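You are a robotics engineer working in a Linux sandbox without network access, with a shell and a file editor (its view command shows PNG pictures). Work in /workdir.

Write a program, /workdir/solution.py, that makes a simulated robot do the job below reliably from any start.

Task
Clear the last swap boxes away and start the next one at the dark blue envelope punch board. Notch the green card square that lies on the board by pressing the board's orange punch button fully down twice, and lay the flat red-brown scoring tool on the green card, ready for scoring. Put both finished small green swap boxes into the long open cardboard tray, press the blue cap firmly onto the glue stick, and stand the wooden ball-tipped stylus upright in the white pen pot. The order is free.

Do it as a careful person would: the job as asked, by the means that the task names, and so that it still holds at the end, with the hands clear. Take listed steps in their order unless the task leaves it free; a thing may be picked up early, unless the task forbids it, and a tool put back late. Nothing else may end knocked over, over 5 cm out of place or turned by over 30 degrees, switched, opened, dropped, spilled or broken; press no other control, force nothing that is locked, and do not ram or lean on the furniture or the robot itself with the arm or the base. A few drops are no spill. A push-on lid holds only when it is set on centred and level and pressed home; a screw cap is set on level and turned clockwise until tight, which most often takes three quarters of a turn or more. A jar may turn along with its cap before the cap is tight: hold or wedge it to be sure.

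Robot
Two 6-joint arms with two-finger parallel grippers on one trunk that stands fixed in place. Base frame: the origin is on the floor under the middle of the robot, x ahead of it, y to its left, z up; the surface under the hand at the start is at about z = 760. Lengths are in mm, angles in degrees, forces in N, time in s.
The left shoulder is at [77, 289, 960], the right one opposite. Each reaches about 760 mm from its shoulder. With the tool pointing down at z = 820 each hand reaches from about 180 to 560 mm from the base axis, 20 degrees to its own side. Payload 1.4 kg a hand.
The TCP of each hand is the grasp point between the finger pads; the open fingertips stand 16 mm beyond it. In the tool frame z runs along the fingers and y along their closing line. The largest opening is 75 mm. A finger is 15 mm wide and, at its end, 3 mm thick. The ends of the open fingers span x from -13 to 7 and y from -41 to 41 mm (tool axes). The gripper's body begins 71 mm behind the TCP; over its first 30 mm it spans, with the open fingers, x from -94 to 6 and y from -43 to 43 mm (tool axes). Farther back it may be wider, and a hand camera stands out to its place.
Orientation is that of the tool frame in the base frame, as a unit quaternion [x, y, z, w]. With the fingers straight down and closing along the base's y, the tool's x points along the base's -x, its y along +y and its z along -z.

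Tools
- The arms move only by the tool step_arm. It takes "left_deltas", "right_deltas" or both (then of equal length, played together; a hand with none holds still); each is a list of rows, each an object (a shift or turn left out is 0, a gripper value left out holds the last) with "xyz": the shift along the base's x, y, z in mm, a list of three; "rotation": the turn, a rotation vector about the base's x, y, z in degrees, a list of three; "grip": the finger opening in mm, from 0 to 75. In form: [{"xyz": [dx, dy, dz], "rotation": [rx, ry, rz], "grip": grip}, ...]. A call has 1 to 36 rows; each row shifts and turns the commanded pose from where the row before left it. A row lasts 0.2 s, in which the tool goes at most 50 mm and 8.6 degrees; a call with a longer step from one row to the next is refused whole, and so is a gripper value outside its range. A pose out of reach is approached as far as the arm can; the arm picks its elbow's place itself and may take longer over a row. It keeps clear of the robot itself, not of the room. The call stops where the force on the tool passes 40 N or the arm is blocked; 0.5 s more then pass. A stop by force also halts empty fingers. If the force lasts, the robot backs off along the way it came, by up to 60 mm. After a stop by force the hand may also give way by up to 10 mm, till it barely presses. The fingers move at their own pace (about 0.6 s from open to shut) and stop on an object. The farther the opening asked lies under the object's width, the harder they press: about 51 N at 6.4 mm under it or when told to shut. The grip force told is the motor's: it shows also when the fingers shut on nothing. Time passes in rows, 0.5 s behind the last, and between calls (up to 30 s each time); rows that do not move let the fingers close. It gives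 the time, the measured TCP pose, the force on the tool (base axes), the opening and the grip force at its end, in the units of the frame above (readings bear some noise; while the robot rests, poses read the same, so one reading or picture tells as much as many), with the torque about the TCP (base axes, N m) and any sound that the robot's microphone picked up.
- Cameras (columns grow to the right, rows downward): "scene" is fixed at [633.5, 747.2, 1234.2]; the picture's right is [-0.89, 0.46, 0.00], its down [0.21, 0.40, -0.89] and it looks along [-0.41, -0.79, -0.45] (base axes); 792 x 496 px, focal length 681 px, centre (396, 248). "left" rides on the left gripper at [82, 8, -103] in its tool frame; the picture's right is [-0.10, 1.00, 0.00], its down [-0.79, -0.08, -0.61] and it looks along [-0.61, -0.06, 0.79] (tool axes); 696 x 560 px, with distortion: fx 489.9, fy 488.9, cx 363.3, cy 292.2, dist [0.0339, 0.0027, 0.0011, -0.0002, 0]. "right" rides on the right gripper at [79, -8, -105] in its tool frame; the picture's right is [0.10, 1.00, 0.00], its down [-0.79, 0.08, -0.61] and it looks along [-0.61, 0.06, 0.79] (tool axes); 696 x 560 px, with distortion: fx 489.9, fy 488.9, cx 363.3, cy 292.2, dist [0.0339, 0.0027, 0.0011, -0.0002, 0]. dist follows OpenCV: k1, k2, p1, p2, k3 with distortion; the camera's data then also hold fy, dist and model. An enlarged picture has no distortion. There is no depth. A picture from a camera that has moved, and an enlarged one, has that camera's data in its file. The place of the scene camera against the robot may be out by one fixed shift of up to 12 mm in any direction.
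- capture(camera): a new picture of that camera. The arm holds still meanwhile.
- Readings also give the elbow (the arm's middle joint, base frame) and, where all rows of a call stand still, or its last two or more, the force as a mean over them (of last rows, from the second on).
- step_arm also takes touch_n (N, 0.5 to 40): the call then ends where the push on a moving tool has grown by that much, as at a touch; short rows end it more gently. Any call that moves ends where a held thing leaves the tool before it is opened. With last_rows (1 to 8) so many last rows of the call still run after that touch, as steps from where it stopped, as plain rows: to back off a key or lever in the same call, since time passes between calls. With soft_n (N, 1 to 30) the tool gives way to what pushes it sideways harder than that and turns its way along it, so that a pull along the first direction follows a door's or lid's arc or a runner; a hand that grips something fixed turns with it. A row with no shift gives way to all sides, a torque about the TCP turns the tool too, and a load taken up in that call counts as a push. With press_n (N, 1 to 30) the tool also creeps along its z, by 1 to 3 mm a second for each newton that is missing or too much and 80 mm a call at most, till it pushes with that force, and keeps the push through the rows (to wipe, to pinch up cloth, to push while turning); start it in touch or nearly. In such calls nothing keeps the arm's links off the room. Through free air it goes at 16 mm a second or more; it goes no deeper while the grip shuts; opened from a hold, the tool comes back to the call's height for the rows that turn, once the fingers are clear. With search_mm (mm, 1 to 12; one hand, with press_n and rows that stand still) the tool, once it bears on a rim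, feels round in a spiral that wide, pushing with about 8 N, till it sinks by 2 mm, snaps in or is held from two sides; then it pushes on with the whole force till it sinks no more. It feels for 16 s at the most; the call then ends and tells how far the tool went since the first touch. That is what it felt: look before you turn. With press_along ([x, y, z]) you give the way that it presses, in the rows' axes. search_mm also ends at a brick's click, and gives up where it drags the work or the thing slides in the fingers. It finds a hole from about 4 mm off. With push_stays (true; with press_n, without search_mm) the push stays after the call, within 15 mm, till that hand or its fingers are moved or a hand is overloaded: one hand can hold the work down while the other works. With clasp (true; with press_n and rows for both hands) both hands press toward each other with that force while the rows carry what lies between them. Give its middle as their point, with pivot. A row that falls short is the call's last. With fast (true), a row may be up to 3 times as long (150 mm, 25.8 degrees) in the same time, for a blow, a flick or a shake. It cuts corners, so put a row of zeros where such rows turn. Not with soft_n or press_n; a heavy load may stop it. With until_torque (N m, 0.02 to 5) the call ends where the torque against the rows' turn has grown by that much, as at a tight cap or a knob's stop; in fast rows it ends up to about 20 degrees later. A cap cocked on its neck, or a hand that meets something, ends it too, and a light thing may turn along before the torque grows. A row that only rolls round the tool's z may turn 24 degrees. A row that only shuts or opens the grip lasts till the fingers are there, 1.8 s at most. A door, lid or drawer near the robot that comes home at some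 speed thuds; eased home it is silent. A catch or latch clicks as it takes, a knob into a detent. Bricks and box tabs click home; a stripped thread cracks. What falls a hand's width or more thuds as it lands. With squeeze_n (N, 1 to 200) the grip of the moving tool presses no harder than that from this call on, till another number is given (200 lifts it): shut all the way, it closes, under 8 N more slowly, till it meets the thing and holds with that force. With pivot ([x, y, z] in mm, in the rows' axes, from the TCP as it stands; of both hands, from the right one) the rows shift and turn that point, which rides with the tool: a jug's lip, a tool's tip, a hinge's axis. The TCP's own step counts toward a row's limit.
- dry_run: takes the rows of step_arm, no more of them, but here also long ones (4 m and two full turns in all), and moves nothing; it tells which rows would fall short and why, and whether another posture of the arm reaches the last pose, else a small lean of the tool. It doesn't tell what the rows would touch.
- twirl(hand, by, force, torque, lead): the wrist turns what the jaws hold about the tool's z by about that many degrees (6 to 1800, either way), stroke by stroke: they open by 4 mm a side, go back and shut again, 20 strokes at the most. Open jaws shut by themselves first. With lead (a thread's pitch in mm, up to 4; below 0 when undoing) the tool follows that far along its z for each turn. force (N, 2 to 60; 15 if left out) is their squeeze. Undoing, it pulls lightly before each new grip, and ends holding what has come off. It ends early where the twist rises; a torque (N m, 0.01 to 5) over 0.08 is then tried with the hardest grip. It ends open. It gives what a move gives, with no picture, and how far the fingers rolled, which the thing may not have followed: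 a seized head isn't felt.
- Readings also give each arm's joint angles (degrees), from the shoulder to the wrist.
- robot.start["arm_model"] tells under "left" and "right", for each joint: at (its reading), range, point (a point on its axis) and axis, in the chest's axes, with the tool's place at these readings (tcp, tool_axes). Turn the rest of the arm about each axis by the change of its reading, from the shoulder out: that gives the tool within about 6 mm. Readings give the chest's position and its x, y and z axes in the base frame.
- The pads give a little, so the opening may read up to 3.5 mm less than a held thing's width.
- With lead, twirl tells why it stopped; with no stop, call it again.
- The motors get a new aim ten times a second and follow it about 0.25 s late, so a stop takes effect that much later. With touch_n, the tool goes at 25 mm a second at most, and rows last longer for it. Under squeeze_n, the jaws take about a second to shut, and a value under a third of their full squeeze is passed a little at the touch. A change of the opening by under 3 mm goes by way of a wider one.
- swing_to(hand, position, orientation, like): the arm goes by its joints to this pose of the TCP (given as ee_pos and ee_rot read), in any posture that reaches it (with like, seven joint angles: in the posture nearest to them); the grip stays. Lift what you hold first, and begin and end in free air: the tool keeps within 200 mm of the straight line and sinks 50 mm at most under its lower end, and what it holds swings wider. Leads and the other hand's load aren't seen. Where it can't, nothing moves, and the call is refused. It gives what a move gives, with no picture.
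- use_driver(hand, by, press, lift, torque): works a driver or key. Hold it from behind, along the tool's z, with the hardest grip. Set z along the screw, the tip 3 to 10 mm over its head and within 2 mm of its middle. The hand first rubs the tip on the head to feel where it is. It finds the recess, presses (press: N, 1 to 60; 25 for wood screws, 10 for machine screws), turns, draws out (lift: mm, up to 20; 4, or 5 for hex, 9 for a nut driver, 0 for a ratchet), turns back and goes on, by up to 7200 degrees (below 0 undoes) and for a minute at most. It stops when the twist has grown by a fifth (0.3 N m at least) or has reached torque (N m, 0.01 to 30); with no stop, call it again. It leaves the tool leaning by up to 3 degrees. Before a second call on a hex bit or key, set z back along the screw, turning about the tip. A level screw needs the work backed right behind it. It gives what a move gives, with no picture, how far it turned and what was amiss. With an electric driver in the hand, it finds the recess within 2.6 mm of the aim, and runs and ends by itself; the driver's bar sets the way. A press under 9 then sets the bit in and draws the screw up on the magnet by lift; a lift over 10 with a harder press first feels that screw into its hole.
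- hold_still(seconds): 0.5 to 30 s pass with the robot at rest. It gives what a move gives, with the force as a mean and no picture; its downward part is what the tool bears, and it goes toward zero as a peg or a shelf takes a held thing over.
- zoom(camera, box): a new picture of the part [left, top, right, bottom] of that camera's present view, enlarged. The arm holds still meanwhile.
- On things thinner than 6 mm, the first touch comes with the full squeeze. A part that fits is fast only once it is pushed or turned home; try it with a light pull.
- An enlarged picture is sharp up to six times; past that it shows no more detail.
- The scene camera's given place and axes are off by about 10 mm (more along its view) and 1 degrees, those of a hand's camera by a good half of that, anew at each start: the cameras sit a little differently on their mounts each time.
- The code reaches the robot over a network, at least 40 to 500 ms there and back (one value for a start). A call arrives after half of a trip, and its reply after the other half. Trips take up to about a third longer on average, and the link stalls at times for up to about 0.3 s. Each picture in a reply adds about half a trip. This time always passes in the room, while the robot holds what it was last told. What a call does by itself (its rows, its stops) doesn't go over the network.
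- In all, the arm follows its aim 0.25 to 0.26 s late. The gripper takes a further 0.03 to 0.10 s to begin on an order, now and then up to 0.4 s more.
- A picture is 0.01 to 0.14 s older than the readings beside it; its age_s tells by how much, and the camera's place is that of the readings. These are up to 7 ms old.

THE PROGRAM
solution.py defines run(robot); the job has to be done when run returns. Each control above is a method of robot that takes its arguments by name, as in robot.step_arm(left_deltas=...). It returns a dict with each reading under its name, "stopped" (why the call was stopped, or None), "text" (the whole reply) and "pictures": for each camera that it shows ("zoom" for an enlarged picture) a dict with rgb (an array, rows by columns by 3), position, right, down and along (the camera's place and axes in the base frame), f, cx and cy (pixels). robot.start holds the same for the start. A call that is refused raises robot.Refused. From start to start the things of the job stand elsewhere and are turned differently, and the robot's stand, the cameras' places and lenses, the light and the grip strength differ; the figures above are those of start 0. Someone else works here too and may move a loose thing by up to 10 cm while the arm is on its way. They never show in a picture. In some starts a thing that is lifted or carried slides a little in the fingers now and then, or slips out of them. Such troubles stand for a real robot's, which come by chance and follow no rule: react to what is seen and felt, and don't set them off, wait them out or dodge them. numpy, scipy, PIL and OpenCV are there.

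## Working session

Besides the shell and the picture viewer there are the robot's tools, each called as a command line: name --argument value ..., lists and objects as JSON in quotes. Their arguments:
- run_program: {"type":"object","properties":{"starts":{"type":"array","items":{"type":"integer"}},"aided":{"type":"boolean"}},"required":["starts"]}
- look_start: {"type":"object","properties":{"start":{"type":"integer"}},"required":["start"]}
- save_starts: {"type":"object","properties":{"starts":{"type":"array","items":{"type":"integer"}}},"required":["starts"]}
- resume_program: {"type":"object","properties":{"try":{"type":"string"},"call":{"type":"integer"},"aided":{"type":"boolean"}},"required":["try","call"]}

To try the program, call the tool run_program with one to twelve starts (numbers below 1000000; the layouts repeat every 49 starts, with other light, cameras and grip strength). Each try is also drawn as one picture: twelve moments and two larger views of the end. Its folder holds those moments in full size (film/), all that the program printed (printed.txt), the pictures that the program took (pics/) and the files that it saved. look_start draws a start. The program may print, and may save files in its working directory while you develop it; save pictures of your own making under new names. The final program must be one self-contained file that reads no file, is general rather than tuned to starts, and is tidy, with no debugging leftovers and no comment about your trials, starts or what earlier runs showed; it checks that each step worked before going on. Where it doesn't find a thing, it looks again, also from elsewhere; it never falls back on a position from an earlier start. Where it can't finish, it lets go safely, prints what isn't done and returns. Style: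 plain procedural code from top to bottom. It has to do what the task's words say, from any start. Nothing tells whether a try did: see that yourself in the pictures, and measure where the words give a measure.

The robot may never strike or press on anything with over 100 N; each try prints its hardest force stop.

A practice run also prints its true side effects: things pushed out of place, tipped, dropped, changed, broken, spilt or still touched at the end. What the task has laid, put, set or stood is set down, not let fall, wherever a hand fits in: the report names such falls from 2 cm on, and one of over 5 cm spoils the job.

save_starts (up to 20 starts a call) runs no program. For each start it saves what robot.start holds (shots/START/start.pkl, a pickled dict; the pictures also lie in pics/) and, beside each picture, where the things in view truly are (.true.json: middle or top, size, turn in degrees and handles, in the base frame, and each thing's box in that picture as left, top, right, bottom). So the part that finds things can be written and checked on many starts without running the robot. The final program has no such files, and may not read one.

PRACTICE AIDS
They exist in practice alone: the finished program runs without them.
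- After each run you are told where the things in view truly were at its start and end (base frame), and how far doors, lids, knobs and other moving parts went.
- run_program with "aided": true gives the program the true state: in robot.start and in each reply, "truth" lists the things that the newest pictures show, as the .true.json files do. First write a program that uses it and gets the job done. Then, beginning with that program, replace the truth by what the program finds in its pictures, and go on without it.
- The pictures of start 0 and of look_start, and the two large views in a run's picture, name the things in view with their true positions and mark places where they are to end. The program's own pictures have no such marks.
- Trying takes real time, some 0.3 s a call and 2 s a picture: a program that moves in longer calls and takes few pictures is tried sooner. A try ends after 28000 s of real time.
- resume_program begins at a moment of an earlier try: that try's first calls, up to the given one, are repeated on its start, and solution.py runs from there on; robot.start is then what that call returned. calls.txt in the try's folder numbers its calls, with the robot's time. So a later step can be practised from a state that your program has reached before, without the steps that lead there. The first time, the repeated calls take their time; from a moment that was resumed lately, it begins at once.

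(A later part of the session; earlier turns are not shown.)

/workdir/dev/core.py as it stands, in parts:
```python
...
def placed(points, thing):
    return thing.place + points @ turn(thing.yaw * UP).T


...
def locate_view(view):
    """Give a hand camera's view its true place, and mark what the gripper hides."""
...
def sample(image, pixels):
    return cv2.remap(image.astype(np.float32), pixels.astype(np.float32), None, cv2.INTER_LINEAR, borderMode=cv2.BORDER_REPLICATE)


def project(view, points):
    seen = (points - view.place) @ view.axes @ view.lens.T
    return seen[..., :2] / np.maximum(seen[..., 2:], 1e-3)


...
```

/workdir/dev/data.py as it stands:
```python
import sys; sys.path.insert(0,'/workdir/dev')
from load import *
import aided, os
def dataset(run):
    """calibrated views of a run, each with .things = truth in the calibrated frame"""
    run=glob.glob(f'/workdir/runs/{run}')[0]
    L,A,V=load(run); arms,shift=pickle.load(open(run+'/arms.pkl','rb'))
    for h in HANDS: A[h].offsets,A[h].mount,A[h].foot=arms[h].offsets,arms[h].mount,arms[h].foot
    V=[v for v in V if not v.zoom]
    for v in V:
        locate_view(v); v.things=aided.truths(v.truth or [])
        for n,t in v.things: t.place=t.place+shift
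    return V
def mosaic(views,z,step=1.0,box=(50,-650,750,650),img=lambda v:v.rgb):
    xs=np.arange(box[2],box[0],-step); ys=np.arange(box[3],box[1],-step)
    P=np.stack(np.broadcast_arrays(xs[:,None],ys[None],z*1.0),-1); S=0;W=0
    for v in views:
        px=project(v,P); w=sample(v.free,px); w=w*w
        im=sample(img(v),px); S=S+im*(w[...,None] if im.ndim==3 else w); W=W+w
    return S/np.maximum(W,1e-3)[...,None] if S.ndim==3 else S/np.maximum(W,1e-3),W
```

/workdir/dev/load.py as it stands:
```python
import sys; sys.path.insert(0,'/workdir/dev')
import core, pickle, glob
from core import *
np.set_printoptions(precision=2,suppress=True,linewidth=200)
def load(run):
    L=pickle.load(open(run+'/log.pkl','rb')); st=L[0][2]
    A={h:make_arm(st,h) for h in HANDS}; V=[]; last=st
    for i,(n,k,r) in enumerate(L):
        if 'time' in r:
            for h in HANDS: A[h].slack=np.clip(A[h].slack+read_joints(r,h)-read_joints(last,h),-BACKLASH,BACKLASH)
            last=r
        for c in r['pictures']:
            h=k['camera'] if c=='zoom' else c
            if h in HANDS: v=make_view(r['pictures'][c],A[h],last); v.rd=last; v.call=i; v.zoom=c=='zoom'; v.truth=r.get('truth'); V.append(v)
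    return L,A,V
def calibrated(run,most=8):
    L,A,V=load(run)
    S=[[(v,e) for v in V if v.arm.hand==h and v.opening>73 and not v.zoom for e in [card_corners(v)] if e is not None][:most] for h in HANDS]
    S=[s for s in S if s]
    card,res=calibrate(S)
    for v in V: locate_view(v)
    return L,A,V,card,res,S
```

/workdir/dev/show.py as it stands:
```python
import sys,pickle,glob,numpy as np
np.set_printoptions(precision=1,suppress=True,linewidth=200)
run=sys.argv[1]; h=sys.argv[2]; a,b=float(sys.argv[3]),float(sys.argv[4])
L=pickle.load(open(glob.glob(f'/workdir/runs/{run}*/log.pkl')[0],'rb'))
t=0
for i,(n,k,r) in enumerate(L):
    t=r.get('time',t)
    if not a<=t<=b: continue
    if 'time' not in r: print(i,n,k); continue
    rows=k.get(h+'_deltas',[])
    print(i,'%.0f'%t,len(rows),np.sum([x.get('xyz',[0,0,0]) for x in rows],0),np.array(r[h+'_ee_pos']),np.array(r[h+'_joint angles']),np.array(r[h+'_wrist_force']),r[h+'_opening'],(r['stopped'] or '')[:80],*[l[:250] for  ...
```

run_program --starts '[4,9,14,21,27,31,33,34]' --aided true

```text
start 4: the program ran to its end; ended at 549 s after 296 calls; force stops 0; side effects: none; picture: runs/030_start4/film.png
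truly, at the start (base frame, mm): orange punch button middle [449.0, 100.0, 787.0], slid to -0.0 (shut 0.0, open 8.0); swap box middle [599.0, 265.0, 773.0], turned -90.0 degrees; cardboard tray top [348.0, 472.0, 764.0], turned 6.0 degrees; swap box middle [599.0, 175.0, 773.0], turned -90.0 degrees; glue stick middle [599.0, 65.0, 804.0], turned -90.0 degrees; scoring tool middle [371.0, -116.0, 763.0], turned -80.0 degrees; card square middle [385.0, 100.0, 768.0]; ball stylus middle [455.0, -231.0, 764.0], turned -143.0 degrees; pen pot top [490.0, -116.0, 764.0], turned -97.0 degrees; envelope punch board middle [391.0, 99.0, 771.0], turned -90.0 degrees; pen pot middle [490.0, -116.0, 809.0], turned -97.0 degrees; glue stick cap middle [600.0, -20.0, 778.0], turned -90.0 degrees; cardboard tray middle [348.0, 472.0, 774.0], turned 6.0 degrees; circle punch lever middle [597.0, -226.0, 802.0], turned to -0.0 degrees (shut 0.0, open 7.0); circle punch middle [603.0, -225.0, 775.0], turned -86.0 degrees; heart punch lever middle [604.0, -335.0, 803.0], turned to -0.0 degrees (shut 0.0, open 7.0)
truly, at the end (base frame, mm): orange punch button middle [450.0, 100.0, 787.0], slid to -0.0 (shut 0.0, open 8.0); swap box middle [303.0, 474.0, 773.0], turned -54.0 degrees; cardboard tray top [347.0, 479.0, 764.0], turned 6.0 degrees; swap box middle [393.0, 482.0, 773.0], turned -64.0 degrees; glue stick middle [600.0, 64.0, 804.0], turned -90.0 degrees; scoring tool middle [378.0, 103.0, 771.0], turned 120.0 degrees; card square middle [385.0, 100.0, 768.0]; ball stylus middle [509.0, -129.0, 816.0], turned -40.0 degrees; pen pot top [490.0, -116.0, 764.0], turned -97.0 degrees; cardboard tray middle [347.0, 479.0, 774.0], turned 6.0 degrees
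truly, parts that move: orange punch button slides from 0 (shut) to 8 (open) mm: -0 at the start, -0 to 8 on the way, -0 at the end; circle punch lever turns from 0 (shut) to 7 (open) degrees: -0 at the start, -0 to -0 on the way, -0 at the end; heart punch lever turns from 0 (shut) to 7 (open) degrees: -0 at the start, -0 to -0 on the way, -0 at the end; kitchen scale tare button slides from 0 (shut) to 2 (open) mm: -0 at the start, -0 to -0 on the way, -0 at the end; flower embosser lever turns from 0 (shut) to 7 (open) degrees: -0 at the start, -0 to -0 on the way, -0 at the end

start 9: the program ran to its end; ended at 573 s after 271 calls; force stops 0; side effects: none; picture: runs/030_start9/film.png
truly, at the start (base frame, mm): orange punch button middle [399.0, 50.0, 787.0], slid to -0.0 (shut 0.0, open 8.0); swap box middle [549.0, 215.0, 773.0], turned -90.0 degrees; cardboard tray top [373.0, 297.0, 764.0], turned -91.0 degrees; swap box middle [549.0, 125.0, 773.0], turned -90.0 degrees; glue stick middle [549.0, 15.0, 804.0], turned -90.0 degrees; scoring tool middle [340.0, -168.0, 763.0], turned 104.0 degrees; card square middle [335.0, 50.0, 768.0]; ball stylus middle [474.0, -328.0, 764.0], turned 95.0 degrees; pen pot top [439.0, -183.0, 764.0], turned 90.0 degrees; envelope punch board middle [341.0, 49.0, 771.0], turned -90.0 degrees; pen pot middle [439.0, -183.0, 809.0], turned 90.0 degrees; cardboard tray middle [373.0, 297.0, 774.0], turned -91.0 degrees; glue stick cap middle [550.0, -70.0, 778.0], turned -90.0 degrees; circle punch lever middle [547.0, -276.0, 802.0], turned to -0.0 degrees (shut 0.0, open 7.0); circle punch middle [553.0, -275.0, 775.0], turned -86.0 degrees; heart punch lever middle [554.0, -385.0, 803.0],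 turned to -0.0 degrees (shut 0.0, open 7.0)
truly, at the end (base frame, mm): orange punch button middle [400.0, 50.0, 787.0], slid to -0.0 (shut 0.0, open 8.0); swap box middle [372.0, 341.0, 773.0], turned -161.0 degrees; cardboard tray top [373.0, 297.0, 764.0], turned -91.0 degrees; swap box middle [373.0, 252.0, 773.0], turned -131.0 degrees; glue stick middle [549.0, 15.0, 804.0], turned -90.0 degrees; scoring tool middle [331.0, 49.0, 771.0], turned 60.0 degrees; card square middle [335.0, 50.0, 768.0]; ball stylus middle [436.0, -198.0, 814.0], turned 104.0 degrees; pen pot top [439.0, -183.0, 764.0], turned 90.0 degrees; cardboard tray middle [373.0, 297.0, 774.0], turned -91.0 degrees; kitchen scale tare button middle [518.0, 629.0, 779.0], slid to -0.0 (shut 0.0, open 2.0); flower embosser lever middle [563.0, -501.0, 808.0], turned to -0.0 degrees (shut 0.0, open 7.0); chipboard tag middle [525.0, -630.0, 761.0], turned -87.0 degrees; heart punch lever middle [554.0, -385.0, 803.0], turned to -0.0 degrees (shut 0.0, open 7.0); flower embosser middle [563.0, -501.0, 775.0], turned -88.0 degrees
truly, parts that move: orange punch button slides from 0 (shut) to 8 (open) mm: -0 at the start, -0 to 8 on the way, -0 at the end; circle punch lever turns from 0 (shut) to 7 (open) degrees: -0 at the start, -0 to -0 on the way, -0 at the end; heart punch lever turns from 0 (shut) to 7 (open) degrees: -0 at the start, -0 to -0 on the way, -0 at the end; kitchen scale tare button slides from 0 (shut) to 2 (open) mm: -0 at the start, -0 to -0 on the way, -0 at the end; flower embosser lever turns from 0 (shut) to 7 (open) degrees: -0 at the start, -0 to -0 on the way, -0 at the end

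start 14: the program ran to its end; ended at 410 s after 251 calls; force stops 1, the hardest at 40 N; side effects: none; picture: runs/030_start14/film.png
truly, at the start (base frame, mm): orange punch button middle [399.0, 0.0, 787.0], slid to -0.0 (shut 0.0, open 8.0); swap box middle [549.0, 165.0, 773.0], turned -90.0 degrees; cardboard tray top [344.0, 319.0, 764.0], turned -119.0 degrees; swap box middle [549.0, 75.0, 773.0], turned -90.0 degrees; glue stick middle [549.0, -35.0, 804.0], turned -90.0 degrees; scoring tool middle [350.0, -222.0, 763.0], turned -117.0 degrees; card square middle [335.0, 0.0, 768.0]; ball stylus middle [401.0, -371.0, 764.0], turned -166.0 degrees; pen pot top [440.0, -195.0, 764.0], turned -90.0 degrees; pen pot middle [440.0, -195.0, 809.0], turned -90.0 degrees; envelope punch board middle [341.0, -1.0, 771.0], turned -90.0 degrees; cardboard tray middle [344.0, 319.0, 774.0], turned -119.0 degrees; glue stick cap middle [550.0, -120.0, 778.0], turned -90.0 degrees; circle punch lever middle [547.0, -326.0, 802.0], turned to -0.0 degrees (shut 0.0, open 7.0); circle punch middle [553.0, -325.0, 775.0], turned -86.0 degrees; card square middle [554.0, 336.0, 763.0]
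truly, at the end (base frame, mm): orange punch button middle [399.0, 0.0, 787.0], slid to -0.0 (shut 0.0, open 8.0); swap box middle [318.0, 279.0, 773.0], turned 170.0 degrees; cardboard tray top [344.0, 319.0, 764.0], turned -119.0 degrees; swap box middle [366.0, 358.0, 773.0], turned -79.0 degrees; glue stick middle [549.0, -35.0, 804.0], turned -90.0 degrees; scoring tool middle [330.0, 0.0, 771.0], turned -121.0 degrees; card square middle [334.0, 0.0, 768.0]; ball stylus middle [458.0, -183.0, 816.0], turned -146.0 degrees; pen pot top [440.0, -195.0, 764.0], turned -90.0 degrees; cardboard tray middle [344.0, 319.0, 774.0], turned -119.0 degrees; flower embosser lever middle [563.0, -551.0, 808.0], turned to -0.0 degrees (shut 0.0, open 7.0); heart punch lever middle [554.0, -435.0, 803.0], turned to -0.0 degrees (shut 0.0, open 7.0); heart punch middle [558.0, -435.0, 775.0], turned -95.0 degrees; flower embosser middle [563.0, -551.0, 775.0], turned -88.0 degrees; circle punch lever middle [547.0, -326.0, 802.0], turned to -0.0 degrees (shut 0.0, open 7.0)
truly, parts that move: orange punch button slides from 0 (shut) to 8 (open) mm: -0 at the start, -0 to 8 on the way, -0 at the end; circle punch lever turns from 0 (shut) to 7 (open) degrees: -0 at the start, -0 to -0 on the way, -0 at the end; heart punch lever turns from 0 (shut) to 7 (open) degrees: -0 at the start, -0 to -0 on the way, -0 at the end; kitchen scale tare button slides from 0 (shut) to 2 (open) mm: -0 at the start, -0 to -0 on the way, -0 at the end; flower embosser lever turns from 0 (shut) to 7 (open) degrees: -0 at the start, -0 to -0 on the way, -0 at the end; green ink pad lid turns from 0 (shut) to 180 (open) degrees: -0 at the start, -0 to -0 on the way, -0 at the end

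start 21: the program ran to its end; ended at 509 s after 287 calls; force stops 0; side effects: none; picture: runs/030_start21/film.png
truly, at the start (base frame, mm): orange punch button middle [399.0, 50.0, 787.0], slid to -0.0 (shut 0.0, open 8.0); swap box middle [549.0, 215.0, 773.0], turned -90.0 degrees; cardboard tray top [299.0, 324.0, 764.0], turned 142.0 degrees; swap box middle [549.0, 125.0, 773.0], turned -90.0 degrees; glue stick middle [549.0, 15.0, 804.0], turned -90.0 degrees; scoring tool middle [245.0, -171.0, 763.0], turned -168.0 degrees; card square middle [335.0, 50.0, 768.0]; ball stylus middle [379.0, -255.0, 764.0], turned -134.0 degrees; pen pot top [440.0, -145.0, 764.0], turned -90.0 degrees; pen pot middle [440.0, -145.0, 809.0], turned -90.0 degrees; envelope punch board middle [341.0, 49.0, 771.0], turned -90.0 degrees; cardboard tray middle [299.0, 324.0, 774.0], turned 142.0 degrees; glue stick cap middle [550.0, -70.0, 778.0], turned -90.0 degrees; circle punch lever middle [547.0, -276.0, 802.0], turned to -0.0 degrees (shut 0.0, open 7.0); circle punch middle [553.0, -275.0, 775.0], turned -86.0 degrees; heart punch lever middle [554.0, -385.0, 803.0], turned to -0.0 degrees (shut 0.0, open 7.0)
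truly, at the end (base frame, mm): orange punch button middle [400.0, 50.0, 787.0], slid to -0.0 (shut 0.0, open 8.0); swap box middle [265.0, 350.0, 773.0], turned -169.0 degrees; cardboard tray top [299.0, 324.0, 764.0], turned 142.0 degrees; swap box middle [333.0, 294.0, 773.0], turned -88.0 degrees; glue stick middle [549.0, 15.0, 804.0], turned -90.0 degrees; scoring tool middle [333.0, 50.0, 771.0], turned -121.0 degrees; card square middle [335.0, 50.0, 768.0]; ball stylus middle [452.0, -168.0, 817.0], turned -43.0 degrees; pen pot top [440.0, -145.0, 764.0], turned -90.0 degrees; cardboard tray middle [299.0, 324.0, 774.0], turned 142.0 degrees; kitchen scale tare button middle [518.0, 629.0, 779.0], slid to -0.0 (shut 0.0, open 2.0); flower embosser lever middle [563.0, -501.0, 808.0], turned to -0.0 degrees (shut 0.0, open 7.0); chipboard tag middle [525.0, -630.0, 761.0], turned -87.0 degrees; heart punch lever middle [554.0, -385.0, 803.0], turned to -0.0 degrees (shut 0.0, open 7.0); flower embosser middle [563.0, -501.0, 775.0], turned -88.0 degrees
truly, parts that move: orange punch button slides from 0 (shut) to 8 (open) mm: -0 at the start, -0 to 8 on the way, -0 at the end; circle punch lever turns from 0 (shut) to 7 (open) degrees: -0 at the start, -0 to -0 on the way, -0 at the end; heart punch lever turns from 0 (shut) to 7 (open) degrees: -0 at the start, -0 to -0 on the way, -0 at the end; kitchen scale tare button slides from 0 (shut) to 2 (open) mm: -0 at the start, -0 to -0 on the way, -0 at the end; flower embosser lever turns from 0 (shut) to 7 (open) degrees: -0 at the start, -0 to -0 on the way, -0 at the end
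move thing: the fingers missed the tool

start 27: the program ran to its end; ended at 442 s after 269 calls; force stops 0; side effects: none; picture: runs/030_start27/film.png
truly, at the start (base frame, mm): orange punch button middle [449.0, 0.0, 787.0], slid to -0.0 (shut 0.0, open 8.0); swap box middle [599.0, 165.0, 773.0], turned -90.0 degrees; cardboard tray top [337.0, 250.0, 764.0], turned -154.0 degrees; swap box middle [599.0, 75.0, 773.0], turned -90.0 degrees; glue stick middle [599.0, -35.0, 804.0], turned -90.0 degrees; scoring tool middle [376.0, -238.0, 763.0], turned -55.0 degrees; card square middle [385.0, 0.0, 768.0]; ball stylus middle [418.0, -322.0, 764.0], turned 171.0 degrees; pen pot top [483.0, -243.0, 764.0], turned 179.0 degrees; pen pot middle [483.0, -243.0, 809.0], turned 179.0 degrees; envelope punch board middle [391.0, -1.0, 771.0], turned -90.0 degrees; cardboard tray middle [337.0, 250.0, 774.0], turned -154.0 degrees; circle punch lever middle [597.0, -326.0, 802.0], turned to -0.0 degrees (shut 0.0, open 7.0); glue stick cap middle [600.0, -120.0, 778.0], turned -90.0 degrees; circle punch middle [604.0, -325.0, 775.0], turned -86.0 degrees; heart punch lever middle [604.0, -434.0, 803.0], turned to -0.0 degrees (shut 0.0, open 7.0)
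truly, at the end (base frame, mm): orange punch button middle [449.0, 0.0, 787.0], slid to -0.0 (shut 0.0, open 8.0); swap box middle [298.0, 228.0, 773.0], turned 166.0 degrees; cardboard tray top [338.0, 250.0, 764.0], turned -154.0 degrees; swap box middle [379.0, 268.0, 773.0], turned -104.0 degrees; glue stick middle [601.0, -35.0, 804.0], turned -91.0 degrees; scoring tool middle [382.0, -2.0, 771.0], turned -90.0 degrees; card square middle [385.0, 0.0, 768.0]; ball stylus middle [483.0, -243.0, 805.0], turned -148.0 degrees; pen pot top [483.0, -243.0, 764.0], turned 179.0 degrees; cardboard tray middle [338.0, 250.0, 774.0], turned -154.0 degrees; pen pot middle [483.0, -243.0, 809.0], turned 179.0 degrees
truly, parts that move: orange punch button slides from 0 (shut) to 8 (open) mm: -0 at the start, -0 to 8 on the way, -0 at the end; circle punch lever turns from 0 (shut) to 7 (open) degrees: -0 at the start, -0 to -0 on the way, -0 at the end; heart punch lever turns from 0 (shut) to 7 (open) degrees: -0 at the start, -0 to -0 on the way, -0 at the end; flower embosser lever turns from 0 (shut) to 7 (open) degrees: -0 at the start, -0 to -0 on the way, -0 at the end; kitchen scale tare button slides from 0 (shut) to 2 (open) mm: -0 at the start, -0 to -0 on the way, -0 at the end

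start 31: the program crashed; ended at 32 s after 14 calls; force stops 0; side effects: none; picture: runs/030_start31/film.png
truly, at the start (base frame, mm): orange punch button middle [349.0, 50.0, 787.0], slid to -0.0 (shut 0.0, open 8.0); swap box middle [499.0, 215.0, 773.0], turned -90.0 degrees; cardboard tray top [301.0, 312.0, 764.0], turned -36.0 degrees; swap box middle [499.0, 125.0, 773.0], turned -90.0 degrees; glue stick middle [499.0, 15.0, 804.0], turned -90.0 degrees; scoring tool middle [221.0, -225.0, 763.0], turned 45.0 degrees; card square middle [285.0, 50.0, 768.0]; ball stylus middle [333.0, -321.0, 764.0], turned -155.0 degrees; pen pot top [390.0, -145.0, 764.0], turned -90.0 degrees; pen pot middle [390.0, -145.0, 809.0], turned -90.0 degrees; envelope punch board middle [291.0, 49.0, 771.0], turned -90.0 degrees; cardboard tray middle [301.0, 312.0, 774.0], turned -36.0 degrees; glue stick cap middle [500.0, -70.0, 778.0], turned -90.0 degrees; circle punch lever middle [497.0, -276.0, 802.0], turned to -0.0 degrees (shut 0.0, open 7.0); circle punch middle [503.0, -275.0, 775.0], turned -86.0 degrees; card square middle [504.0, 386.0, 763.0]
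truly, at the end (base frame, mm): orange punch button middle [349.0, 50.0, 787.0], slid to -0.0 (shut 0.0, open 8.0); swap box middle [499.0, 215.0, 773.0], turned -90.0 degrees; cardboard tray top [301.0, 312.0, 764.0], turned -36.0 degrees; swap box middle [499.0, 125.0, 773.0], turned -90.0 degrees; glue stick middle [499.0, 15.0, 804.0], turned -90.0 degrees; card square middle [285.0, 50.0, 768.0]; ball stylus middle [333.0, -321.0, 764.0], turned -155.0 degrees; pen pot top [390.0, -145.0, 764.0], turned -90.0 degrees; envelope punch board middle [291.0, 49.0, 771.0], turned -90.0 degrees; pen pot middle [390.0, -145.0, 809.0], turned -90.0 degrees; cardboard tray middle [301.0, 312.0, 774.0], turned -36.0 degrees; glue stick cap middle [500.0, -70.0, 778.0], turned -90.0 degrees; card square middle [504.0, 386.0, 763.0]
truly, parts that move: orange punch button slides from 0 (shut) to 8 (open) mm: -0 at the start, -0 to -0 on the way, -0 at the end; circle punch lever turns from 0 (shut) to 7 (open) degrees: -0 at the start, -0 to -0 on the way, -0 at the end; kitchen scale tare button slides from 0 (shut) to 2 (open) mm: -0 at the start, -0 to -0 on the way, -0 at the end
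Traceback (most recent call last):
  File "solution.py", line 4, in run
    job=begin(robot)
  File "/workdir/dev/aided.py", line 61, in begin
    swing(job,arm,p,ax,rest=1); v=snap(job,arm); k=card_corners(v)
    ~~~~~^^^^^^^^^^^^^^^^^^^^^
  File "/workdir/dev/core.py", line 384, in swing
    follow(job, arm, paced(arm, best), **options)
    ~~~~~~^^^^^^^^^^^^^^^^^^^^^^^^^^^^^^^^^^^^^^^
  File "/workdir/dev/core.py", line 315, in follow
    drive(job, arm, path + lags[1:], **options)
    ~~~~~^^^^^^^^^^^^^^^^^^^^^^^^^^^^^^^^^^^^^^
  File "/workdir/dev/core.py", line 303, in drive
    raise Trouble(stopped or "the arm fell short of its aim")
core.Trouble: the arm fell short of its aim

start 33: the program ran to its end; ended at 450 s after 275 calls; force stops 0; side effects: none; picture: runs/030_start33/film.png
truly, at the start (base frame, mm): orange punch button middle [399.0, 50.0, 787.0], slid to -0.0 (shut 0.0, open 8.0); swap box middle [549.0, 215.0, 773.0], turned -90.0 degrees; cardboard tray top [300.0, 334.0, 764.0], turned -108.0 degrees; swap box middle [549.0, 125.0, 773.0], turned -90.0 degrees; glue stick middle [549.0, 15.0, 804.0], turned -90.0 degrees; scoring tool middle [250.0, -218.0, 763.0], turned -151.0 degrees; card square middle [335.0, 50.0, 768.0]; ball stylus middle [435.0, -223.0, 764.0], turned -7.0 degrees; pen pot top [407.0, -152.0, 764.0], turned 8.0 degrees; pen pot middle [407.0, -152.0, 809.0], turned 8.0 degrees; envelope punch board middle [341.0, 49.0, 771.0], turned -90.0 degrees; cardboard tray middle [300.0, 334.0, 774.0], turned -108.0 degrees; glue stick cap middle [550.0, -70.0, 778.0], turned -90.0 degrees; circle punch lever middle [547.0, -276.0, 802.0], turned to -0.0 degrees (shut 0.0, open 7.0); circle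 punch middle [553.0, -275.0, 775.0], turned -86.0 degrees; heart punch lever middle [554.0, -385.0, 803.0], turned to -0.0 degrees (shut 0.0, open 7.0)
truly, at the end (base frame, mm): orange punch button middle [400.0, 50.0, 787.0], slid to -0.0 (shut 0.0, open 8.0); swap box middle [287.0, 291.0, 773.0], turned -58.0 degrees; cardboard tray top [300.0, 335.0, 764.0], turned -108.0 degrees; swap box middle [315.0, 376.0, 773.0], turned -68.0 degrees; glue stick middle [549.0, 15.0, 804.0], turned -90.0 degrees; scoring tool middle [332.0, 51.0, 771.0], turned -120.0 degrees; card square middle [335.0, 50.0, 768.0]; ball stylus middle [417.0, -166.0, 815.0], turned 123.0 degrees; pen pot top [407.0, -152.0, 764.0], turned 8.0 degrees; cardboard tray middle [300.0, 335.0, 774.0], turned -108.0 degrees; kitchen scale tare button middle [518.0, 629.0, 779.0], slid to -0.0 (shut 0.0, open 2.0); flower embosser lever middle [563.0, -501.0, 808.0], turned to -0.0 degrees (shut 0.0, open 7.0); chipboard tag middle [525.0, -630.0, 761.0], turned -87.0 degrees; heart punch lever middle [554.0, -385.0, 803.0], turned to -0.0 degrees (shut 0.0, open 7.0); flower embosser middle [563.0, -501.0, 775.0], turned -88.0 degrees; card square middle [554.0, 386.0, 763.0]
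truly, parts that move: orange punch button slides from 0 (shut) to 8 (open) mm: -0 at the start, -0 to 8 on the way, -0 at the end; circle punch lever turns from 0 (shut) to 7 (open) degrees: -0 at the start, -0 to 0.6 on the way, -0 at the end; heart punch lever turns from 0 (shut) to 7 (open) degrees: -0 at the start, -0 to -0 on the way, -0 at the end; kitchen scale tare button slides from 0 (shut) to 2 (open) mm: -0 at the start, -0 to -0 on the way, -0 at the end; flower embosser lever turns from 0 (shut) to 7 (open) degrees: -0 at the start, -0 to -0 on the way, -0 at the end; green ink pad lid turns from 0 (shut) to 180 (open) degrees: -0 at the start, -0 to -0 on the way, -0 at the end

start 34: the program ran to its end; ended at 499 s after 300 calls; force stops 0; side effects: none; picture: runs/030_start34/film.png
truly, at the start (base frame, mm): orange punch button middle [399.0, 50.0, 787.0], slid to -0.0 (shut 0.0, open 8.0); swap box middle [549.0, 215.0, 773.0], turned -90.0 degrees; cardboard tray top [296.0, 332.0, 764.0], turned -174.0 degrees; swap box middle [549.0, 125.0, 773.0], turned -90.0 degrees; glue stick middle [549.0, 15.0, 804.0], turned -90.0 degrees; scoring tool middle [213.0, -185.0, 763.0], turned -96.0 degrees; card square middle [335.0, 50.0, 768.0]; ball stylus middle [444.0, -280.0, 764.0], turned 44.0 degrees; pen pot top [362.0, -179.0, 764.0], turned -97.0 degrees; pen pot middle [362.0, -179.0, 809.0], turned -97.0 degrees; envelope punch board middle [341.0, 49.0, 771.0], turned -90.0 degrees; cardboard tray middle [296.0, 332.0, 774.0], turned -174.0 degrees; glue stick cap middle [550.0, -70.0, 778.0], turned -90.0 degrees; circle punch lever middle [547.0, -276.0, 802.0], turned to -0.0 degrees (shut 0.0, open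 7.0); circle punch middle [553.0, -275.0, 775.0], turned -86.0 degrees; heart punch lever middle [554.0, -385.0, 803.0], turned to -0.0 degrees (shut 0.0, open 7.0)
truly, at the end (base frame, mm): orange punch button middle [399.0, 50.0, 787.0], slid to -0.0 (shut 0.0, open 8.0); swap box middle [340.0, 335.0, 773.0], turned -174.0 degrees; cardboard tray top [296.0, 332.0, 764.0], turned -174.0 degrees; swap box middle [594.0, 78.0, 773.0], turned -82.0 degrees; glue stick middle [550.0, 16.0, 804.0], turned -90.0 degrees; scoring tool middle [331.0, 51.0, 771.0], turned -62.0 degrees; card square middle [335.0, 50.0, 768.0]; ball stylus middle [363.0, -179.0, 805.0], turned -38.0 degrees; pen pot top [362.0, -179.0, 764.0], turned -97.0 degrees; cardboard tray middle [296.0, 332.0, 774.0], turned -174.0 degrees; kitchen scale tare button middle [518.0, 629.0, 779.0], slid to -0.0 (shut 0.0, open 2.0); flower embosser lever middle [563.0, -501.0, 808.0], turned to -0.0 degrees (shut 0.0, open 7.0); chipboard tag middle [525.0, -630.0, 761.0], turned -87.0 degrees; pen pot middle [362.0, -179.0, 809.0], turned -97.0 degrees; heart punch lever middle [554.0, -385.0, 803.0], turned to -0.0 degrees (shut 0.0, open 7.0); card square middle [554.0, 386.0, 763.0]
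truly, parts that move: orange punch button slides from 0 (shut) to 8 (open) mm: -0 at the start, -0 to 8 on the way, -0 at the end; circle punch lever turns from 0 (shut) to 7 (open) degrees: -0 at the start, -0 to -0 on the way, -0 at the end; heart punch lever turns from 0 (shut) to 7 (open) degrees: -0 at the start, -0 to -0 on the way, -0 at the end; kitchen scale tare button slides from 0 (shut) to 2 (open) mm: -0 at the start, -0 to -0 on the way, -0 at the end; flower embosser lever turns from 0 (shut) to 7 (open) degrees: -0 at the start, -0 to -0 on the way, -0 at the end
move thing: the fingers missed the first box
move thing: no hand has room for the first box
move thing: no hand has room for the first box
move thing: no hand has room for the first box
move thing: no hand has room for the first box
move thing: the fingers missed the tool
```

```bash
cd /workdir; for s in 34 21; do echo "--- $s"; grep -v -e STATE -e "press " -e "cap in hand" -e " aim " runs/030_start$s/out.txt | tail -n +2 | cut -c1-170; done
```

```text
--- 34
122 l on button [390.2  54.5 809.4] F [-2.   0.   4.5] o 0.0 
139 l on button [391.4  53.8 808.7] F [ 2.1 -0.1  4.6] o 0.0 
== button True
159 l at first box 1.4144351280945102 [542.5 124.6 787.9] F [-0.7  0.4  2.1] o 70.1 
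164 l shut first box [-0.  -4.7 22.5 90.  18.   0.   0.  70.   0. ] [540.7 124.1 784.2] F [-0.9  0.7  0.9] o 0.0 
164 l TROUBLE ('first box',) the fingers missed the first box [540.7 124.1 784.2] F [-0.9  0.7  0.9] o 0.0 
   not seen first box [546.6 125.  764. ] 15
   moved first box [546.6 125.  764. ] [591.6  78.  764. ] -90.0 -82.0
173 l TROUBLE ('first box',) no hand has room for the first box [458.  162.6 978.4] F [-0.2 -0.7 -1.2] o 75.4 
173 l TROUBLE ('first box',) no hand has room for the first box [458.  162.6 978.4] F [-0.2 -0.7 -1.2] o 75.4 
173 l TROUBLE ('first box',) no hand has room for the first box [458.  162.6 978.4] F [-0.2 -0.7 -1.2] o 75.4 
173 l TROUBLE ('first box',) no hand has room for the first box [458.  162.6 978.4] F [-0.2 -0.7 -1.2] o 75.4 
== first box False
190 l at second box 0.6964536435043556 [546.1 212.  785.4] F [-1.2  0.7  1.3] o 51.7 
192 l shut second box [  2.   -0.   20.7 180.    0.    0.    0.   52.    0. ] [544.4 212.  782.8] F [-4.   0.4  1. ] o 35.2 
205 l down 0.698302362290292 [335.4 336.4 783.5] F [ 0.1 -0.3  0.3] o 35.2 
== second box True
233 r at cap 0.30788939778699387 [542.1 -71.2 791.9] F [0.5 0.3 2.1] o 40.9 
235 r shut cap [-5.4 -1.  27.6 10.  33.   0.   0.  41.5  0. ] [542.9 -70.4 791.7] F [-0.9 -0.2  2.6] o 24.2 
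246 l side 0.8578129328676473 290.0 [ 0.3 -0.8 -0.5] [513.1 132.9 953.5] F [2.  0.2 1.8] o 75.2 
254 r peck [11.1  7.2 22.2] [554.5  20.6 874. ] F [1.  1.3 4.7] o 24.2 
262 r peck [ 0.  -0.  12.3] [544.   13.6 864. ] F [2.1 2.1 0.6] o 24.2 
273 r eased [ 0.  -0.5 -0.1] [544.   13.1 851.7] F [-6.2 -4.7  1.4] o 24.2 
== cap True
305 r at stylus 2.6166744529418793 [ 411.7 -310.1  774.3] F [1.  0.  4.9] o 23.3 
308 r shut stylus [-42.    0.   16.7   0.    0.    0.    0.   23.   -0. ] [ 412.4 -310.   775.2] F [-0.   0.3  1.1] o 6.0 
320 r down -0.15974401207677147 [287.1 -68.5 786.7] F [-2.4 -2.3  0.5] o 6.0 
   moved stylus [318.9 -42.  770.5] [318.6 -39.  768. ] 39.816348911077824 43.0
356 l at stylus 3.898000179388873 [290.5 -65.6 784.9] F [-1.8  3.3  4.9] o 22.8 
359 l shut stylus [-39.2  -0.   18.  180.   -6.    0.    0.   23.   -0. ] [291.7 -67.3 784.9] F [-1.2  2.7  3.8] o 6.3 
376 l down 1.360186786813756 [ 359.  -178.3  876.4] F [-1.   1.   2.4] o 6.3 
== stylus True
402 l at tool 6.433894398429516 [ 232.8 -176.4  780.8] F [-0.1 -2.9  3.7] o 74.9 
413 l shut tool [-11.3   1.   19.3   0.   20.   -5.   20.   74.   -0. ] [ 230.3 -172.2  788. ] F [-1.5  3.7  4. ] o 4.5 
413 l TROUBLE ('tool',) the fingers missed the tool [ 230.3 -172.2  788. ] F [-1.5  3.7  4. ] o 4.5 
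   not seen tool [ 210.6 -185.   760. ] 15
   moved tool [ 210.6 -185.   760. ] [ 229.6 -190.   760. ] -96.0 -95.0
442 l at tool 4.032793963755466 [ 240.3 -179.2  777.6] F [-1.9  3.2  5. ] o 53.8 
446 l shut tool [-11.3   0.   18.5   0.   20.    0.   10.   54.   -0. ] [ 239.8 -178.9  777.9] F [-1.6  4.   1.9] o 16.7 
458 l down 0.23181315264184832 [323.1  61.4 789.4] F [-0.9  1.9  0.5] o 16.7 
   moved tool [328.9  51.1 771.3] [328.6  51.  768. ] -60.660220453440786 -62.0
== tool True
   not seen stylus None 0
{'button': True, 'first box': False, 'second box': True, 'cap': True, 'stylus': True, 'tool': True}
--- 21
128 l on button [392.9  56.8 808.9] F [0.3 0.6 4.5] o 0.2 
152 l on button [392.2  56.9 808.4] F [-2.5  0.8  5.1] o 0.2 
== button True
175 l at first box -3.846887537871112 [541.5 128.1 782.6] F [-6.2  1.3  0.9] o 69.7 
177 l shut first box [-0.  -4.7 22.5 90.  18.   0.   0.  70.   0. ] [543.4 128.3 783.5] F [-2.4  0.9  0.6] o 53.1 
190 l down 0.9650864626053135 [328.2 297.8 784.5] F [-2.9  0.3  2.9] o 53.1 
== first box True
211 l at second box -1.1135600652954736 [548.4 216.2 783.6] F [-2.  -1.   1.4] o 51.9 
214 l shut second box [  2.   -0.   20.7 180.    0.    0.    0.   52.    0. ] [547.8 216.3 781.7] F [-0.4  0.2  0.8] o 35.5 
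226 l down 0.9255671681964941 [262.4 353.9 782.6] F [0.3 0.4 2. ] o 35.5 
== second box True
250 l at cap 1.2034546640076087 [544.  -65.9 792.5] F [-1.8  1.3  1. ] o 41.3 
252 l shut cap [ -5.6   2.   27.3 340.   39.    0.    0.   41.5   0. ] [543.3 -66.5 789.4] F [-1.1  1.5  0.8] o 24.3 
264 r side 0.8494811587660779 290.0 [ 0.2  0.9 -0.5] [ 514.1 -110.3  952. ] F [-5.1 -2.1 -0.6] o 75.4 
273 l peck [0.1 0.6 8.6] [543.3  23.  857.9] F [ 0.  -0.5  2.7] o 24.3 
283 l eased [-1.4  0.6 -0.2] [541.8  22.9 849.1] F [-2.   0.   3.5] o 24.3 
== cap True
310 r at stylus 5.738201433981203 [ 358.1 -274.4  778.2] F [ 0.2 -0.6  7. ] o 22.8 
313 r shut stylus [ 30.1  -0.   17.5 180.    6.    0.    0.   23.   -3.9] [ 358.4 -274.2  778.5] F [-1.1 -1.1  1.8] o 6.5 
325 r down 1.2555424236072668 [300.8 -56.7 790.7] F [0.2 0.2 2.6] o 6.5 
   moved stylus [323.5 -37.7 772.6] [323.4 -37.6 768. ] -139.98833831692923 -133.0
366 l at stylus 2.332713037207782 [306.2 -59.6 785.3] F [ 2.1 -4.9  3.1] o 22.8 
369 l shut stylus [ 28.5   0.   19.9   0.  -18.    0.    0.   23.   -3. ] [305.7 -59.3 785.6] F [ 0.5 -2.5  1.9] o 6.0 
385 l down 0.9842454576903492 [ 436.1 -139.2  864.8] F [-0.2  1.3  1.9] o 6.0 
== stylus True
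418 r at tool 6.13921104758208 [ 247.2 -167.4  777.8] F [-0.3 -1.2  5.6] o 34.4 
422 r shut tool [ -3.   -0.   16.7 180.    0.    0.    0.   34.   -0. ] [ 248.6 -165.8  778. ] F [-0.7 -1.6  3.9] o 0.0 
422 r TROUBLE ('tool',) the fingers missed the tool [ 248.6 -165.8  778. ] F [-0.7 -1.6  3.9] o 0.0 
   not seen tool [ 244.4 -168.6  760. ] 15
   moved tool [ 244.4 -168.6  760. ] [ 268.4 -236.6  760. ] -168.0 -171.0
449 r at tool 6.137917976523909 [ 272.5 -235.7  777.8] F [-0.3 -0.1  5.9] o 33.9 
452 r shut tool [ -3.   -0.   16.7 180.    0.    0.    0.   34.   -0. ] [ 273.  -235.6  777.9] F [-1.6 -0.8  2.6] o 16.5 
464 r down -0.4183561490073089 [333.2  54.  788.8] F [3.5 2.5 1.2] o 16.5 
   moved tool [330.9  50.1 770.8] [332.4  52.4 768. ] -120.91570182704325 -121.0
== tool True
   not seen stylus None 0
{'button': True, 'first box': True, 'second box': True, 'cap': True, 'stylus': True, 'tool': True}
```

```bash
cd /workdir; python3 dev/show.py 030_start31 right 26 40 | cut -c1-700; grep -H -e "shut stylus" -A1 runs/030*/out.txt | cut -c1-170;  grep -c peck runs/030*/out.txt
```

```text
runs/030_start14/out.txt:312 r shut stylus [-36.9  -0.   17.5 180.    6.    0.    0.   23.   -0.9] [ 434.4 -357.   778.8] F [-1.  -0.2  0.9] o 6.6 
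runs/030_start14/out.txt-327 r down -0.2569834352714224 [ 444.4 -186.4  870.7] F [-0.5 -0.2  2.8] o 6.3 
--
runs/030_start21/out.txt:313 r shut stylus [ 30.1  -0.   17.5 180.    6.    0.    0.   23.   -3.9] [ 358.4 -274.2  778.5] F [-1.1 -1.1  1.8] o 6.5 
runs/030_start21/out.txt-325 r down 1.2555424236072668 [300.8 -56.7 790.7] F [0.2 0.2 2.6] o 6.5 
--
runs/030_start21/out.txt:369 l shut stylus [ 28.5   0.   19.9   0.  -18.    0.    0.   23.   -3. ] [305.7 -59.3 785.6] F [ 0.5 -2.5  1.9] o 6.0 
runs/030_start21/out.txt-385 l down 0.9842454576903492 [ 436.1 -139.2  864.8] F [-0.2  1.3  1.9] o 6.0 
--
runs/030_start27/out.txt:340 r shut stylus [-38.    1.3  17.8 180.    0.    7.   -7.   37.   -0. ] [ 459.9 -338.8  779.8] F [-0.1 -0.2  1.7] o 5.6 
runs/030_start27/out.txt-356 r down -0.13378982296069353 [ 481.7 -244.5  878.7] F [0.6 0.2 2.7] o 5.6 
--
runs/030_start33/out.txt:293 r shut stylus [23.9  0.  17.5  0.   6.   0.   0.  23.  -3.9] [ 459.6 -227.6  778.4] F [0.8 0.1 2.3] o 6.7 
runs/030_start33/out.txt-305 r down -0.816465923568785 [343.2 -25.5 788.4] F [-0.9 -0.4  2. ] o 6.7 
--
runs/030_start33/out.txt:346 l shut stylus [-41.5   0.   19.9 180.  -18.    0.    0.   23.   -0. ] [296.3 -68.3 786.7] F [-1.   1.5  2.4] o 6.2 
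runs/030_start33/out.txt-363 l down 0.9462813963754115 [ 407.7 -150.3  865.6] F [0.  0.6 1.7] o 6.2 
--
runs/030_start34/out.txt:308 r shut stylus [-42.    0.   16.7   0.    0.    0.    0.   23.   -0. ] [ 412.4 -310.   775.2] F [-0.   0.3  1.1] o 6.0 
runs/030_start34/out.txt-320 r down -0.15974401207677147 [287.1 -68.5 786.7] F [-2.4 -2.3  0.5] o 6.0 
--
runs/030_start34/out.txt:359 l shut stylus [-39.2  -0.   18.  180.   -6.    0.    0.   23.   -0. ] [291.7 -67.3 784.9] F [-1.2  2.7  3.8] o 6.3 
runs/030_start34/out.txt-376 l down 1.360186786813756 [ 359.  -178.3  876.4] F [-1.   1.   2.4] o 6.3 
--
runs/030_start4/out.txt:363 r shut stylus [ 31.2  -0.   18.1 180.   12.    0.    0.   23.   -4.8] [ 429.8 -248.8  777.3] F [ 1.9 -0.   1.4] o 6.3 
runs/030_start4/out.txt-376 r down 0.04940576889396198 [346.9 -12.  788.6] F [-4.7 -2.5  0.3] o 6.3 
--
runs/030_start4/out.txt:419 l shut stylus [ 29.6   0.   20.6   0.  -24.    0.    0.   23.   -3. ] [347.5  -9.  786.5] F [ 0.6 -2.8  1.8] o 7.2 
runs/030_start4/out.txt-439 l down -2.0959735242292936 [ 486.3 -111.2  862.3] F [-0.4 -0.5  1.9] o 7.2 
--
runs/030_start9/out.txt:374 r shut stylus [-5.3  0.  18.5  0.  18.   0.   0.  23.  -2.7] [ 476.6 -332.6  780.3] F [-1.4  0.2  1. ] o 7.9 
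runs/030_start9/out.txt-391 r down -0.05091994998520022 [317.8 -41.6 791.5] F [-1.   0.5  2.3] o 7.9 
--
runs/030_start9/out.txt:439 l shut stylus [-38.   -0.   16.7 180.    0.    0.    7.   37.   -0. ] [294.9 -70.4 784.7] F [ 0.2 -0.1  2.4] o 5.8 
runs/030_start9/out.txt-458 l down 0.8529310284602616 [ 438.6 -179.5  875. ] F [-2.2  4.1  1.6] o 5.8 
runs/030_start14/out.txt:1
runs/030_start21/out.txt:1
runs/030_start27/out.txt:3
runs/030_start31/out.txt:0
runs/030_start33/out.txt:1
runs/030_start34/out.txt:2
runs/030_start4/out.txt:3
runs/030_start9/out.txt:1Traceback (most recent call last):
  File "/workdir/dev/show.py", line 4, in <module>
    L=pickle.load(open(glob.glob(f'/workdir/runs/{run}*/log.pkl')[0],'rb'))
                       ~~~~~~~~~~~~~~~~~~~~~~~~~~~~~~~~~~~~~~~~~~^^^
IndexError: list index out of range
```

```bash
cd /workdir; ls runs/030_start31; tail -3 runs/030_start31/calls.txt | cut -c1-900; grep -v -e STATE -e "press " -e "cap in hand" -e " aim " runs/030_start4/out.txt | sed -n 5,20p | cut -c1-170; grep -e peck -e " aim " -e "cap in" runs/030_start{4,27,34}/out.txt | cut -c1-200
```

```text
calls.txt
film
film.png
out.txt
pics
printed.txt
solution.py
12 29.3 s step_arm
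13 29.7 s capture
14 31.5 s step_arm
176 l at first box 0.3306442862210588 [594.  176.6 787. ] F [-0.4 -0.8  2.2] o 69.9 
178 l shut first box [-0.  -5.5 22.7 90.  24.   0.   0.  70.   0. ] [592.4 177.9 782.2] F [0.2 0.2 1.2] o 52.9 
194 l down 0.11407979979594529 [387.4 475.7 782.3] F [-0.9  0.4  2.4] o 52.9 
   moved first box [393.4 478.6 764.1] [391.8 483.6 764. ] -63.95023650698026 -64.0
== first box True
219 l at second box -1.1344042411766395 [593.7 265.9 785.4] F [ 0.5 -0.5  1.5] o 70.0 
222 l shut second box [-0.  -5.1 22.6 90.  21.   0.   0.  70.   0. ] [593.2 267.  782.2] F [-0.5 -0.   1.1] o 52.7 
   moved tray [347.8 473.6 760. ] [345.8 480.6 760. ] 6.0 6.0
237 l down 4.42083855281146 [298.1 474.2 786.7] F [-1.5  0.3  9.8] o 52.7 
   moved second box [302.4 477.5 768.5] [302.8 475.6 764. ] -53.18843767411611 -54.00000000000001
== second box True
265 l at cap 1.0251593429345576 [594.  -15.6 792.1] F [-1.6  0.7  1.7] o 41.5 
268 l shut cap [ -5.8   2.1  27.1 340.   42.    0.    0.   41.5   0. ] [594.  -15.7 791.8] F [-4.   2.2  1.9] o 24.4 
281 r side 0.8728963593543313 320.0 [ 0.2  0.9 -0.5] [566.1 -85.3 967.9] F [-7.5 -2.4 -2.6] o 75.0 
290 l peck [ 5.5 -2.1 16.8] [598.3  67.2 868.6] F [-0.3 -1.1  3.4] o 24.4 
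304 l peck [ 6.9 -2.5 17. ] [600.2  67.5 868.8] F [ 2.6 -1.9  3.7] o 24.4 
runs/030_start4/out.txt:282 l cap in hand [13.2  1.8 25.6] [14.  -0.  24.9] cap [602.   67.4 860.7] stick [600.4  68.5 764. ] [594.4  68.2 888.5] F [ 0.4 -1.5  2.3] o 24.4 
runs/030_start4/out.txt:287 l aim [ 0.  -0.5 24.2] [592.8  68.7 876. ] F [-4.5  1.9  1. ] o 24.4 
runs/030_start4/out.txt:290 l peck [ 5.5 -2.1 16.8] [598.3  67.2 868.6] F [-0.3 -1.1  3.4] o 24.4 
runs/030_start4/out.txt:293 l cap in hand [13.2  1.5 25.6] [14.  -0.  24.9] cap [602.3  69.1 863. ] stick [600.8  68.8 764. ] [594.7  70.3 890.8] F [ 2.7 -0.8  1.5] o 24.4 
runs/030_start4/out.txt:302 l aim [ 0.2 -0.4 24.2] [593.5  69.6 876. ] F [-0.8 -0.3  1.6] o 24.4 
runs/030_start4/out.txt:304 l peck [ 6.9 -2.5 17. ] [600.2  67.5 868.8] F [ 2.6 -1.9  3.7] o 24.4 
runs/030_start4/out.txt:308 l cap in hand [12.9  1.5 25.8] [14.  -0.  24.9] cap [601.1  70.  861.3] stick [601.2  68.2 764. ] [593.4  71.3 889.1] F [ 2.6 -0.4  1. ] o 24.4 
runs/030_start4/out.txt:315 l aim [-0.1  0.1 24. ] [593.4  69.5 875.9] F [0.5 1.3 2.2] o 24.4 
runs/030_start4/out.txt:318 l peck [-0.1 -0.6  7.9] [593.4  68.8 859.7] F [0.  0.7 2.1] o 24.4 
runs/030_start27/out.txt:265 r cap in hand [11.6 -0.2 25.4] [13.4 -0.  24. ] cap [605.3 -35.8 859. ] stick [602.  -37.1 764. ] [598.7 -37.9 886. ] F [3.1 1.3 1.9] o 24.3 
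runs/030_start27/out.txt:266 r aim [-1.3 -1.  23.2] [594.1 -40.2 874.3] F [4.2 1.9 0.2] o 24.3 
runs/030_start27/out.txt:268 r peck [ 0.9  0.  15.4] [596.3 -39.2 866.5] F [6.6 3.3 2.5] o 24.3 
runs/030_start27/out.txt:272 r cap in hand [11.5 -0.4 25.5] [13.4 -0.  24. ] cap [602.3 -37.6 859.8] stick [602.2 -36.8 764. ] [595.5 -39.5 886.9] F [6.1 3.8 0.7] o 24.3 
runs/030_start27/out.txt:278 r aim [ 0.  -0.8 21.8] [595.3 -39.5 872.8] F [5.2 1.8 0.8] o 24.3 
runs/030_start27/out.txt:280 r peck [ 0.3 -0.2 14.1] [595.6 -38.9 865.2] F [2.2 0.3 1.3] o 24.3 
runs/030_start27/out.txt:283 r cap in hand [11.4 -0.4 25.6] [13.4 -0.  24. ] cap [601.5 -36.6 862.2] stick [602.4 -37.1 764. ] [594.6 -38.7 889.2] F [-5.7 -2.8  0.1] o 24.3 
runs/030_start27/out.txt:288 r aim [-0.6 -0.7 23.9] [594.9 -39.9 875. ] F [0.1 0.6 1.1] o 24.3 
runs/030_start27/out.txt:290 r peck [ 0.3 -1.1  9.3] [595.8 -40.2 860.4] F [-0.1  1.   2.3] o 24.3 
runs/030_start34/out.txt:248 r cap in hand [11.5  0.1 25.6] [11.5 -0.  25.6] cap [546.2  15.2 856. ] stick [547.1  15.7 764. ] [542.5  13.  883.7] F [2.2 1.9 1.6] o 24.2 
runs/030_start34/out.txt:252 r aim [ 0.7 -0.2 24.2] [544.1  13.3 875.9] F [-3.  -1.4  1.2] o 24.2 
runs/030_start34/out.txt:254 r peck [11.1  7.2 22.2] [554.5  20.6 874. ] F [1.  1.3 4.7] o 24.2 
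runs/030_start34/out.txt:257 r cap in hand [11.5  0.1 25.6] [11.5 -0.  25.6] cap [545.3  14.4 855.5] stick [547.4  15.7 764. ] [541.9  12.3 883.3] F [5.3 4.  1.2] o 24.2 
runs/030_start34/out.txt:260 r aim [-0.7 -0.8 23.5] [543.2  12.8 875.3] F [3.6 2.8 0.7] o 24.2 
runs/030_start34/out.txt:262 r peck [ 0.  -0.  12.3] [544.   13.6 864. ] F [2.1 2.1 0.6] o 24.2 
```

```bash
cd /workdir; cat > /tmp/a.py <<'E'
import sys; sys.path.insert(0,'/workdir/dev')
from data import *
import os
os.makedirs('ds',exist_ok=True)
for run in sorted(glob.glob('runs/030_*')+glob.glob('runs/029_*')+glob.glob('runs/026_*')):
    if not os.path.exists(run+'/arms.pkl'): continue
    V=dataset(os.path.basename(run))
    for v in V:
        del v.light,v.red,v.blue; v.truth=None; v.rd={k:x for k,x in v.rd.items() if k not in('pictures','truth','arm_model')}
    pickle.dump(V,open('ds/'+os.path.basename(run)+'.pkl','wb')); print(run,len(V))
E
python3 /tmp/a.py; cat >> dev/data.py <<'E'
def get(run):
    V=pickle.load(open(f'/workdir/ds/{run}.pkl','rb'))
    for v in V:
        logs=np.log(cv2.GaussianBlur(v.rgb.astype(np.float32),(0,0),0.8)+4)
        v.light,v.red,v.blue=logs[...,1],logs[...,0]-logs[...,1],logs[...,2]-logs[...,1]
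        locate_view(v)
    return V
RUNS=sorted(os.path.basename(f)[:-4] for f in glob.glob('/workdir/ds/*.pkl'))
def crop(v,t,z,half,step=0.5):
    xs=np.arange(-half[0],half[0]+1e-3,step); ys=np.arange(half[1],-half[1]-1e-3,-step)
    P=placed(np.stack(np.broadcast_arrays(xs[None],ys[:,None],z*1.0),-1),t); px=project(v,P)
    return sample(v.rgb,px),sample(v.free,px)
E
cat > /tmp/b.py <<'E'
import sys; sys.path.insert(0,'/workdir/dev')
from data import *
spec={'stylus':(4.5,(64,16)),'tool':(5,(64,16)),'box':(19,(40,32)),'cap':(28,(24,32)),'button':(23.8,(32,32))}
rows=[]
for run in ['030_start4','030_start9','030_start14','030_start21','030_start33','030_start34','029_start6','029_start38']:
    V=get(run)[18:28]; ims={}
    for n,(z,half) in spec.items():
        best=None
        for v in V:
            for m,t in v.things:
                if m==n:
                    im,f=crop(v,t,z,half); d=np.linalg.norm(v.place-t.place)+np.linalg.norm((v.place-t.place)[:2])
                    if f.min()>0.5 and (best is None or d<best[0]): best=(d,im)
        ims[n]=best[1] if best else np.zeros((half[1]*4+1,half[0]*4+1,3))
    rows.append(np.hstack([np.vstack([ims['stylus'],ims['tool'][1:]]),ims['box'],ims['cap'],ims['button']]))
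M=np.hstack([np.vstack(rows[:4]),np.vstack(rows[4:])])
cv2.imwrite('/tmp/m.png',cv2.resize(M[...,::-1].astype(np.uint8),None,fx=1.25,fy=1.25))
E
python3 /tmp/b.py
```

```text
runs/026_start1 68
runs/026_start3 70
runs/029_start27 67
runs/029_start28 57
runs/029_start31 38
runs/029_start33 57
runs/029_start38 57
runs/029_start6 57
runs/030_start14 57
runs/030_start21 63
runs/030_start27 57
runs/030_start33 60
runs/030_start34 63
runs/030_start4 60
runs/030_start9 60
```

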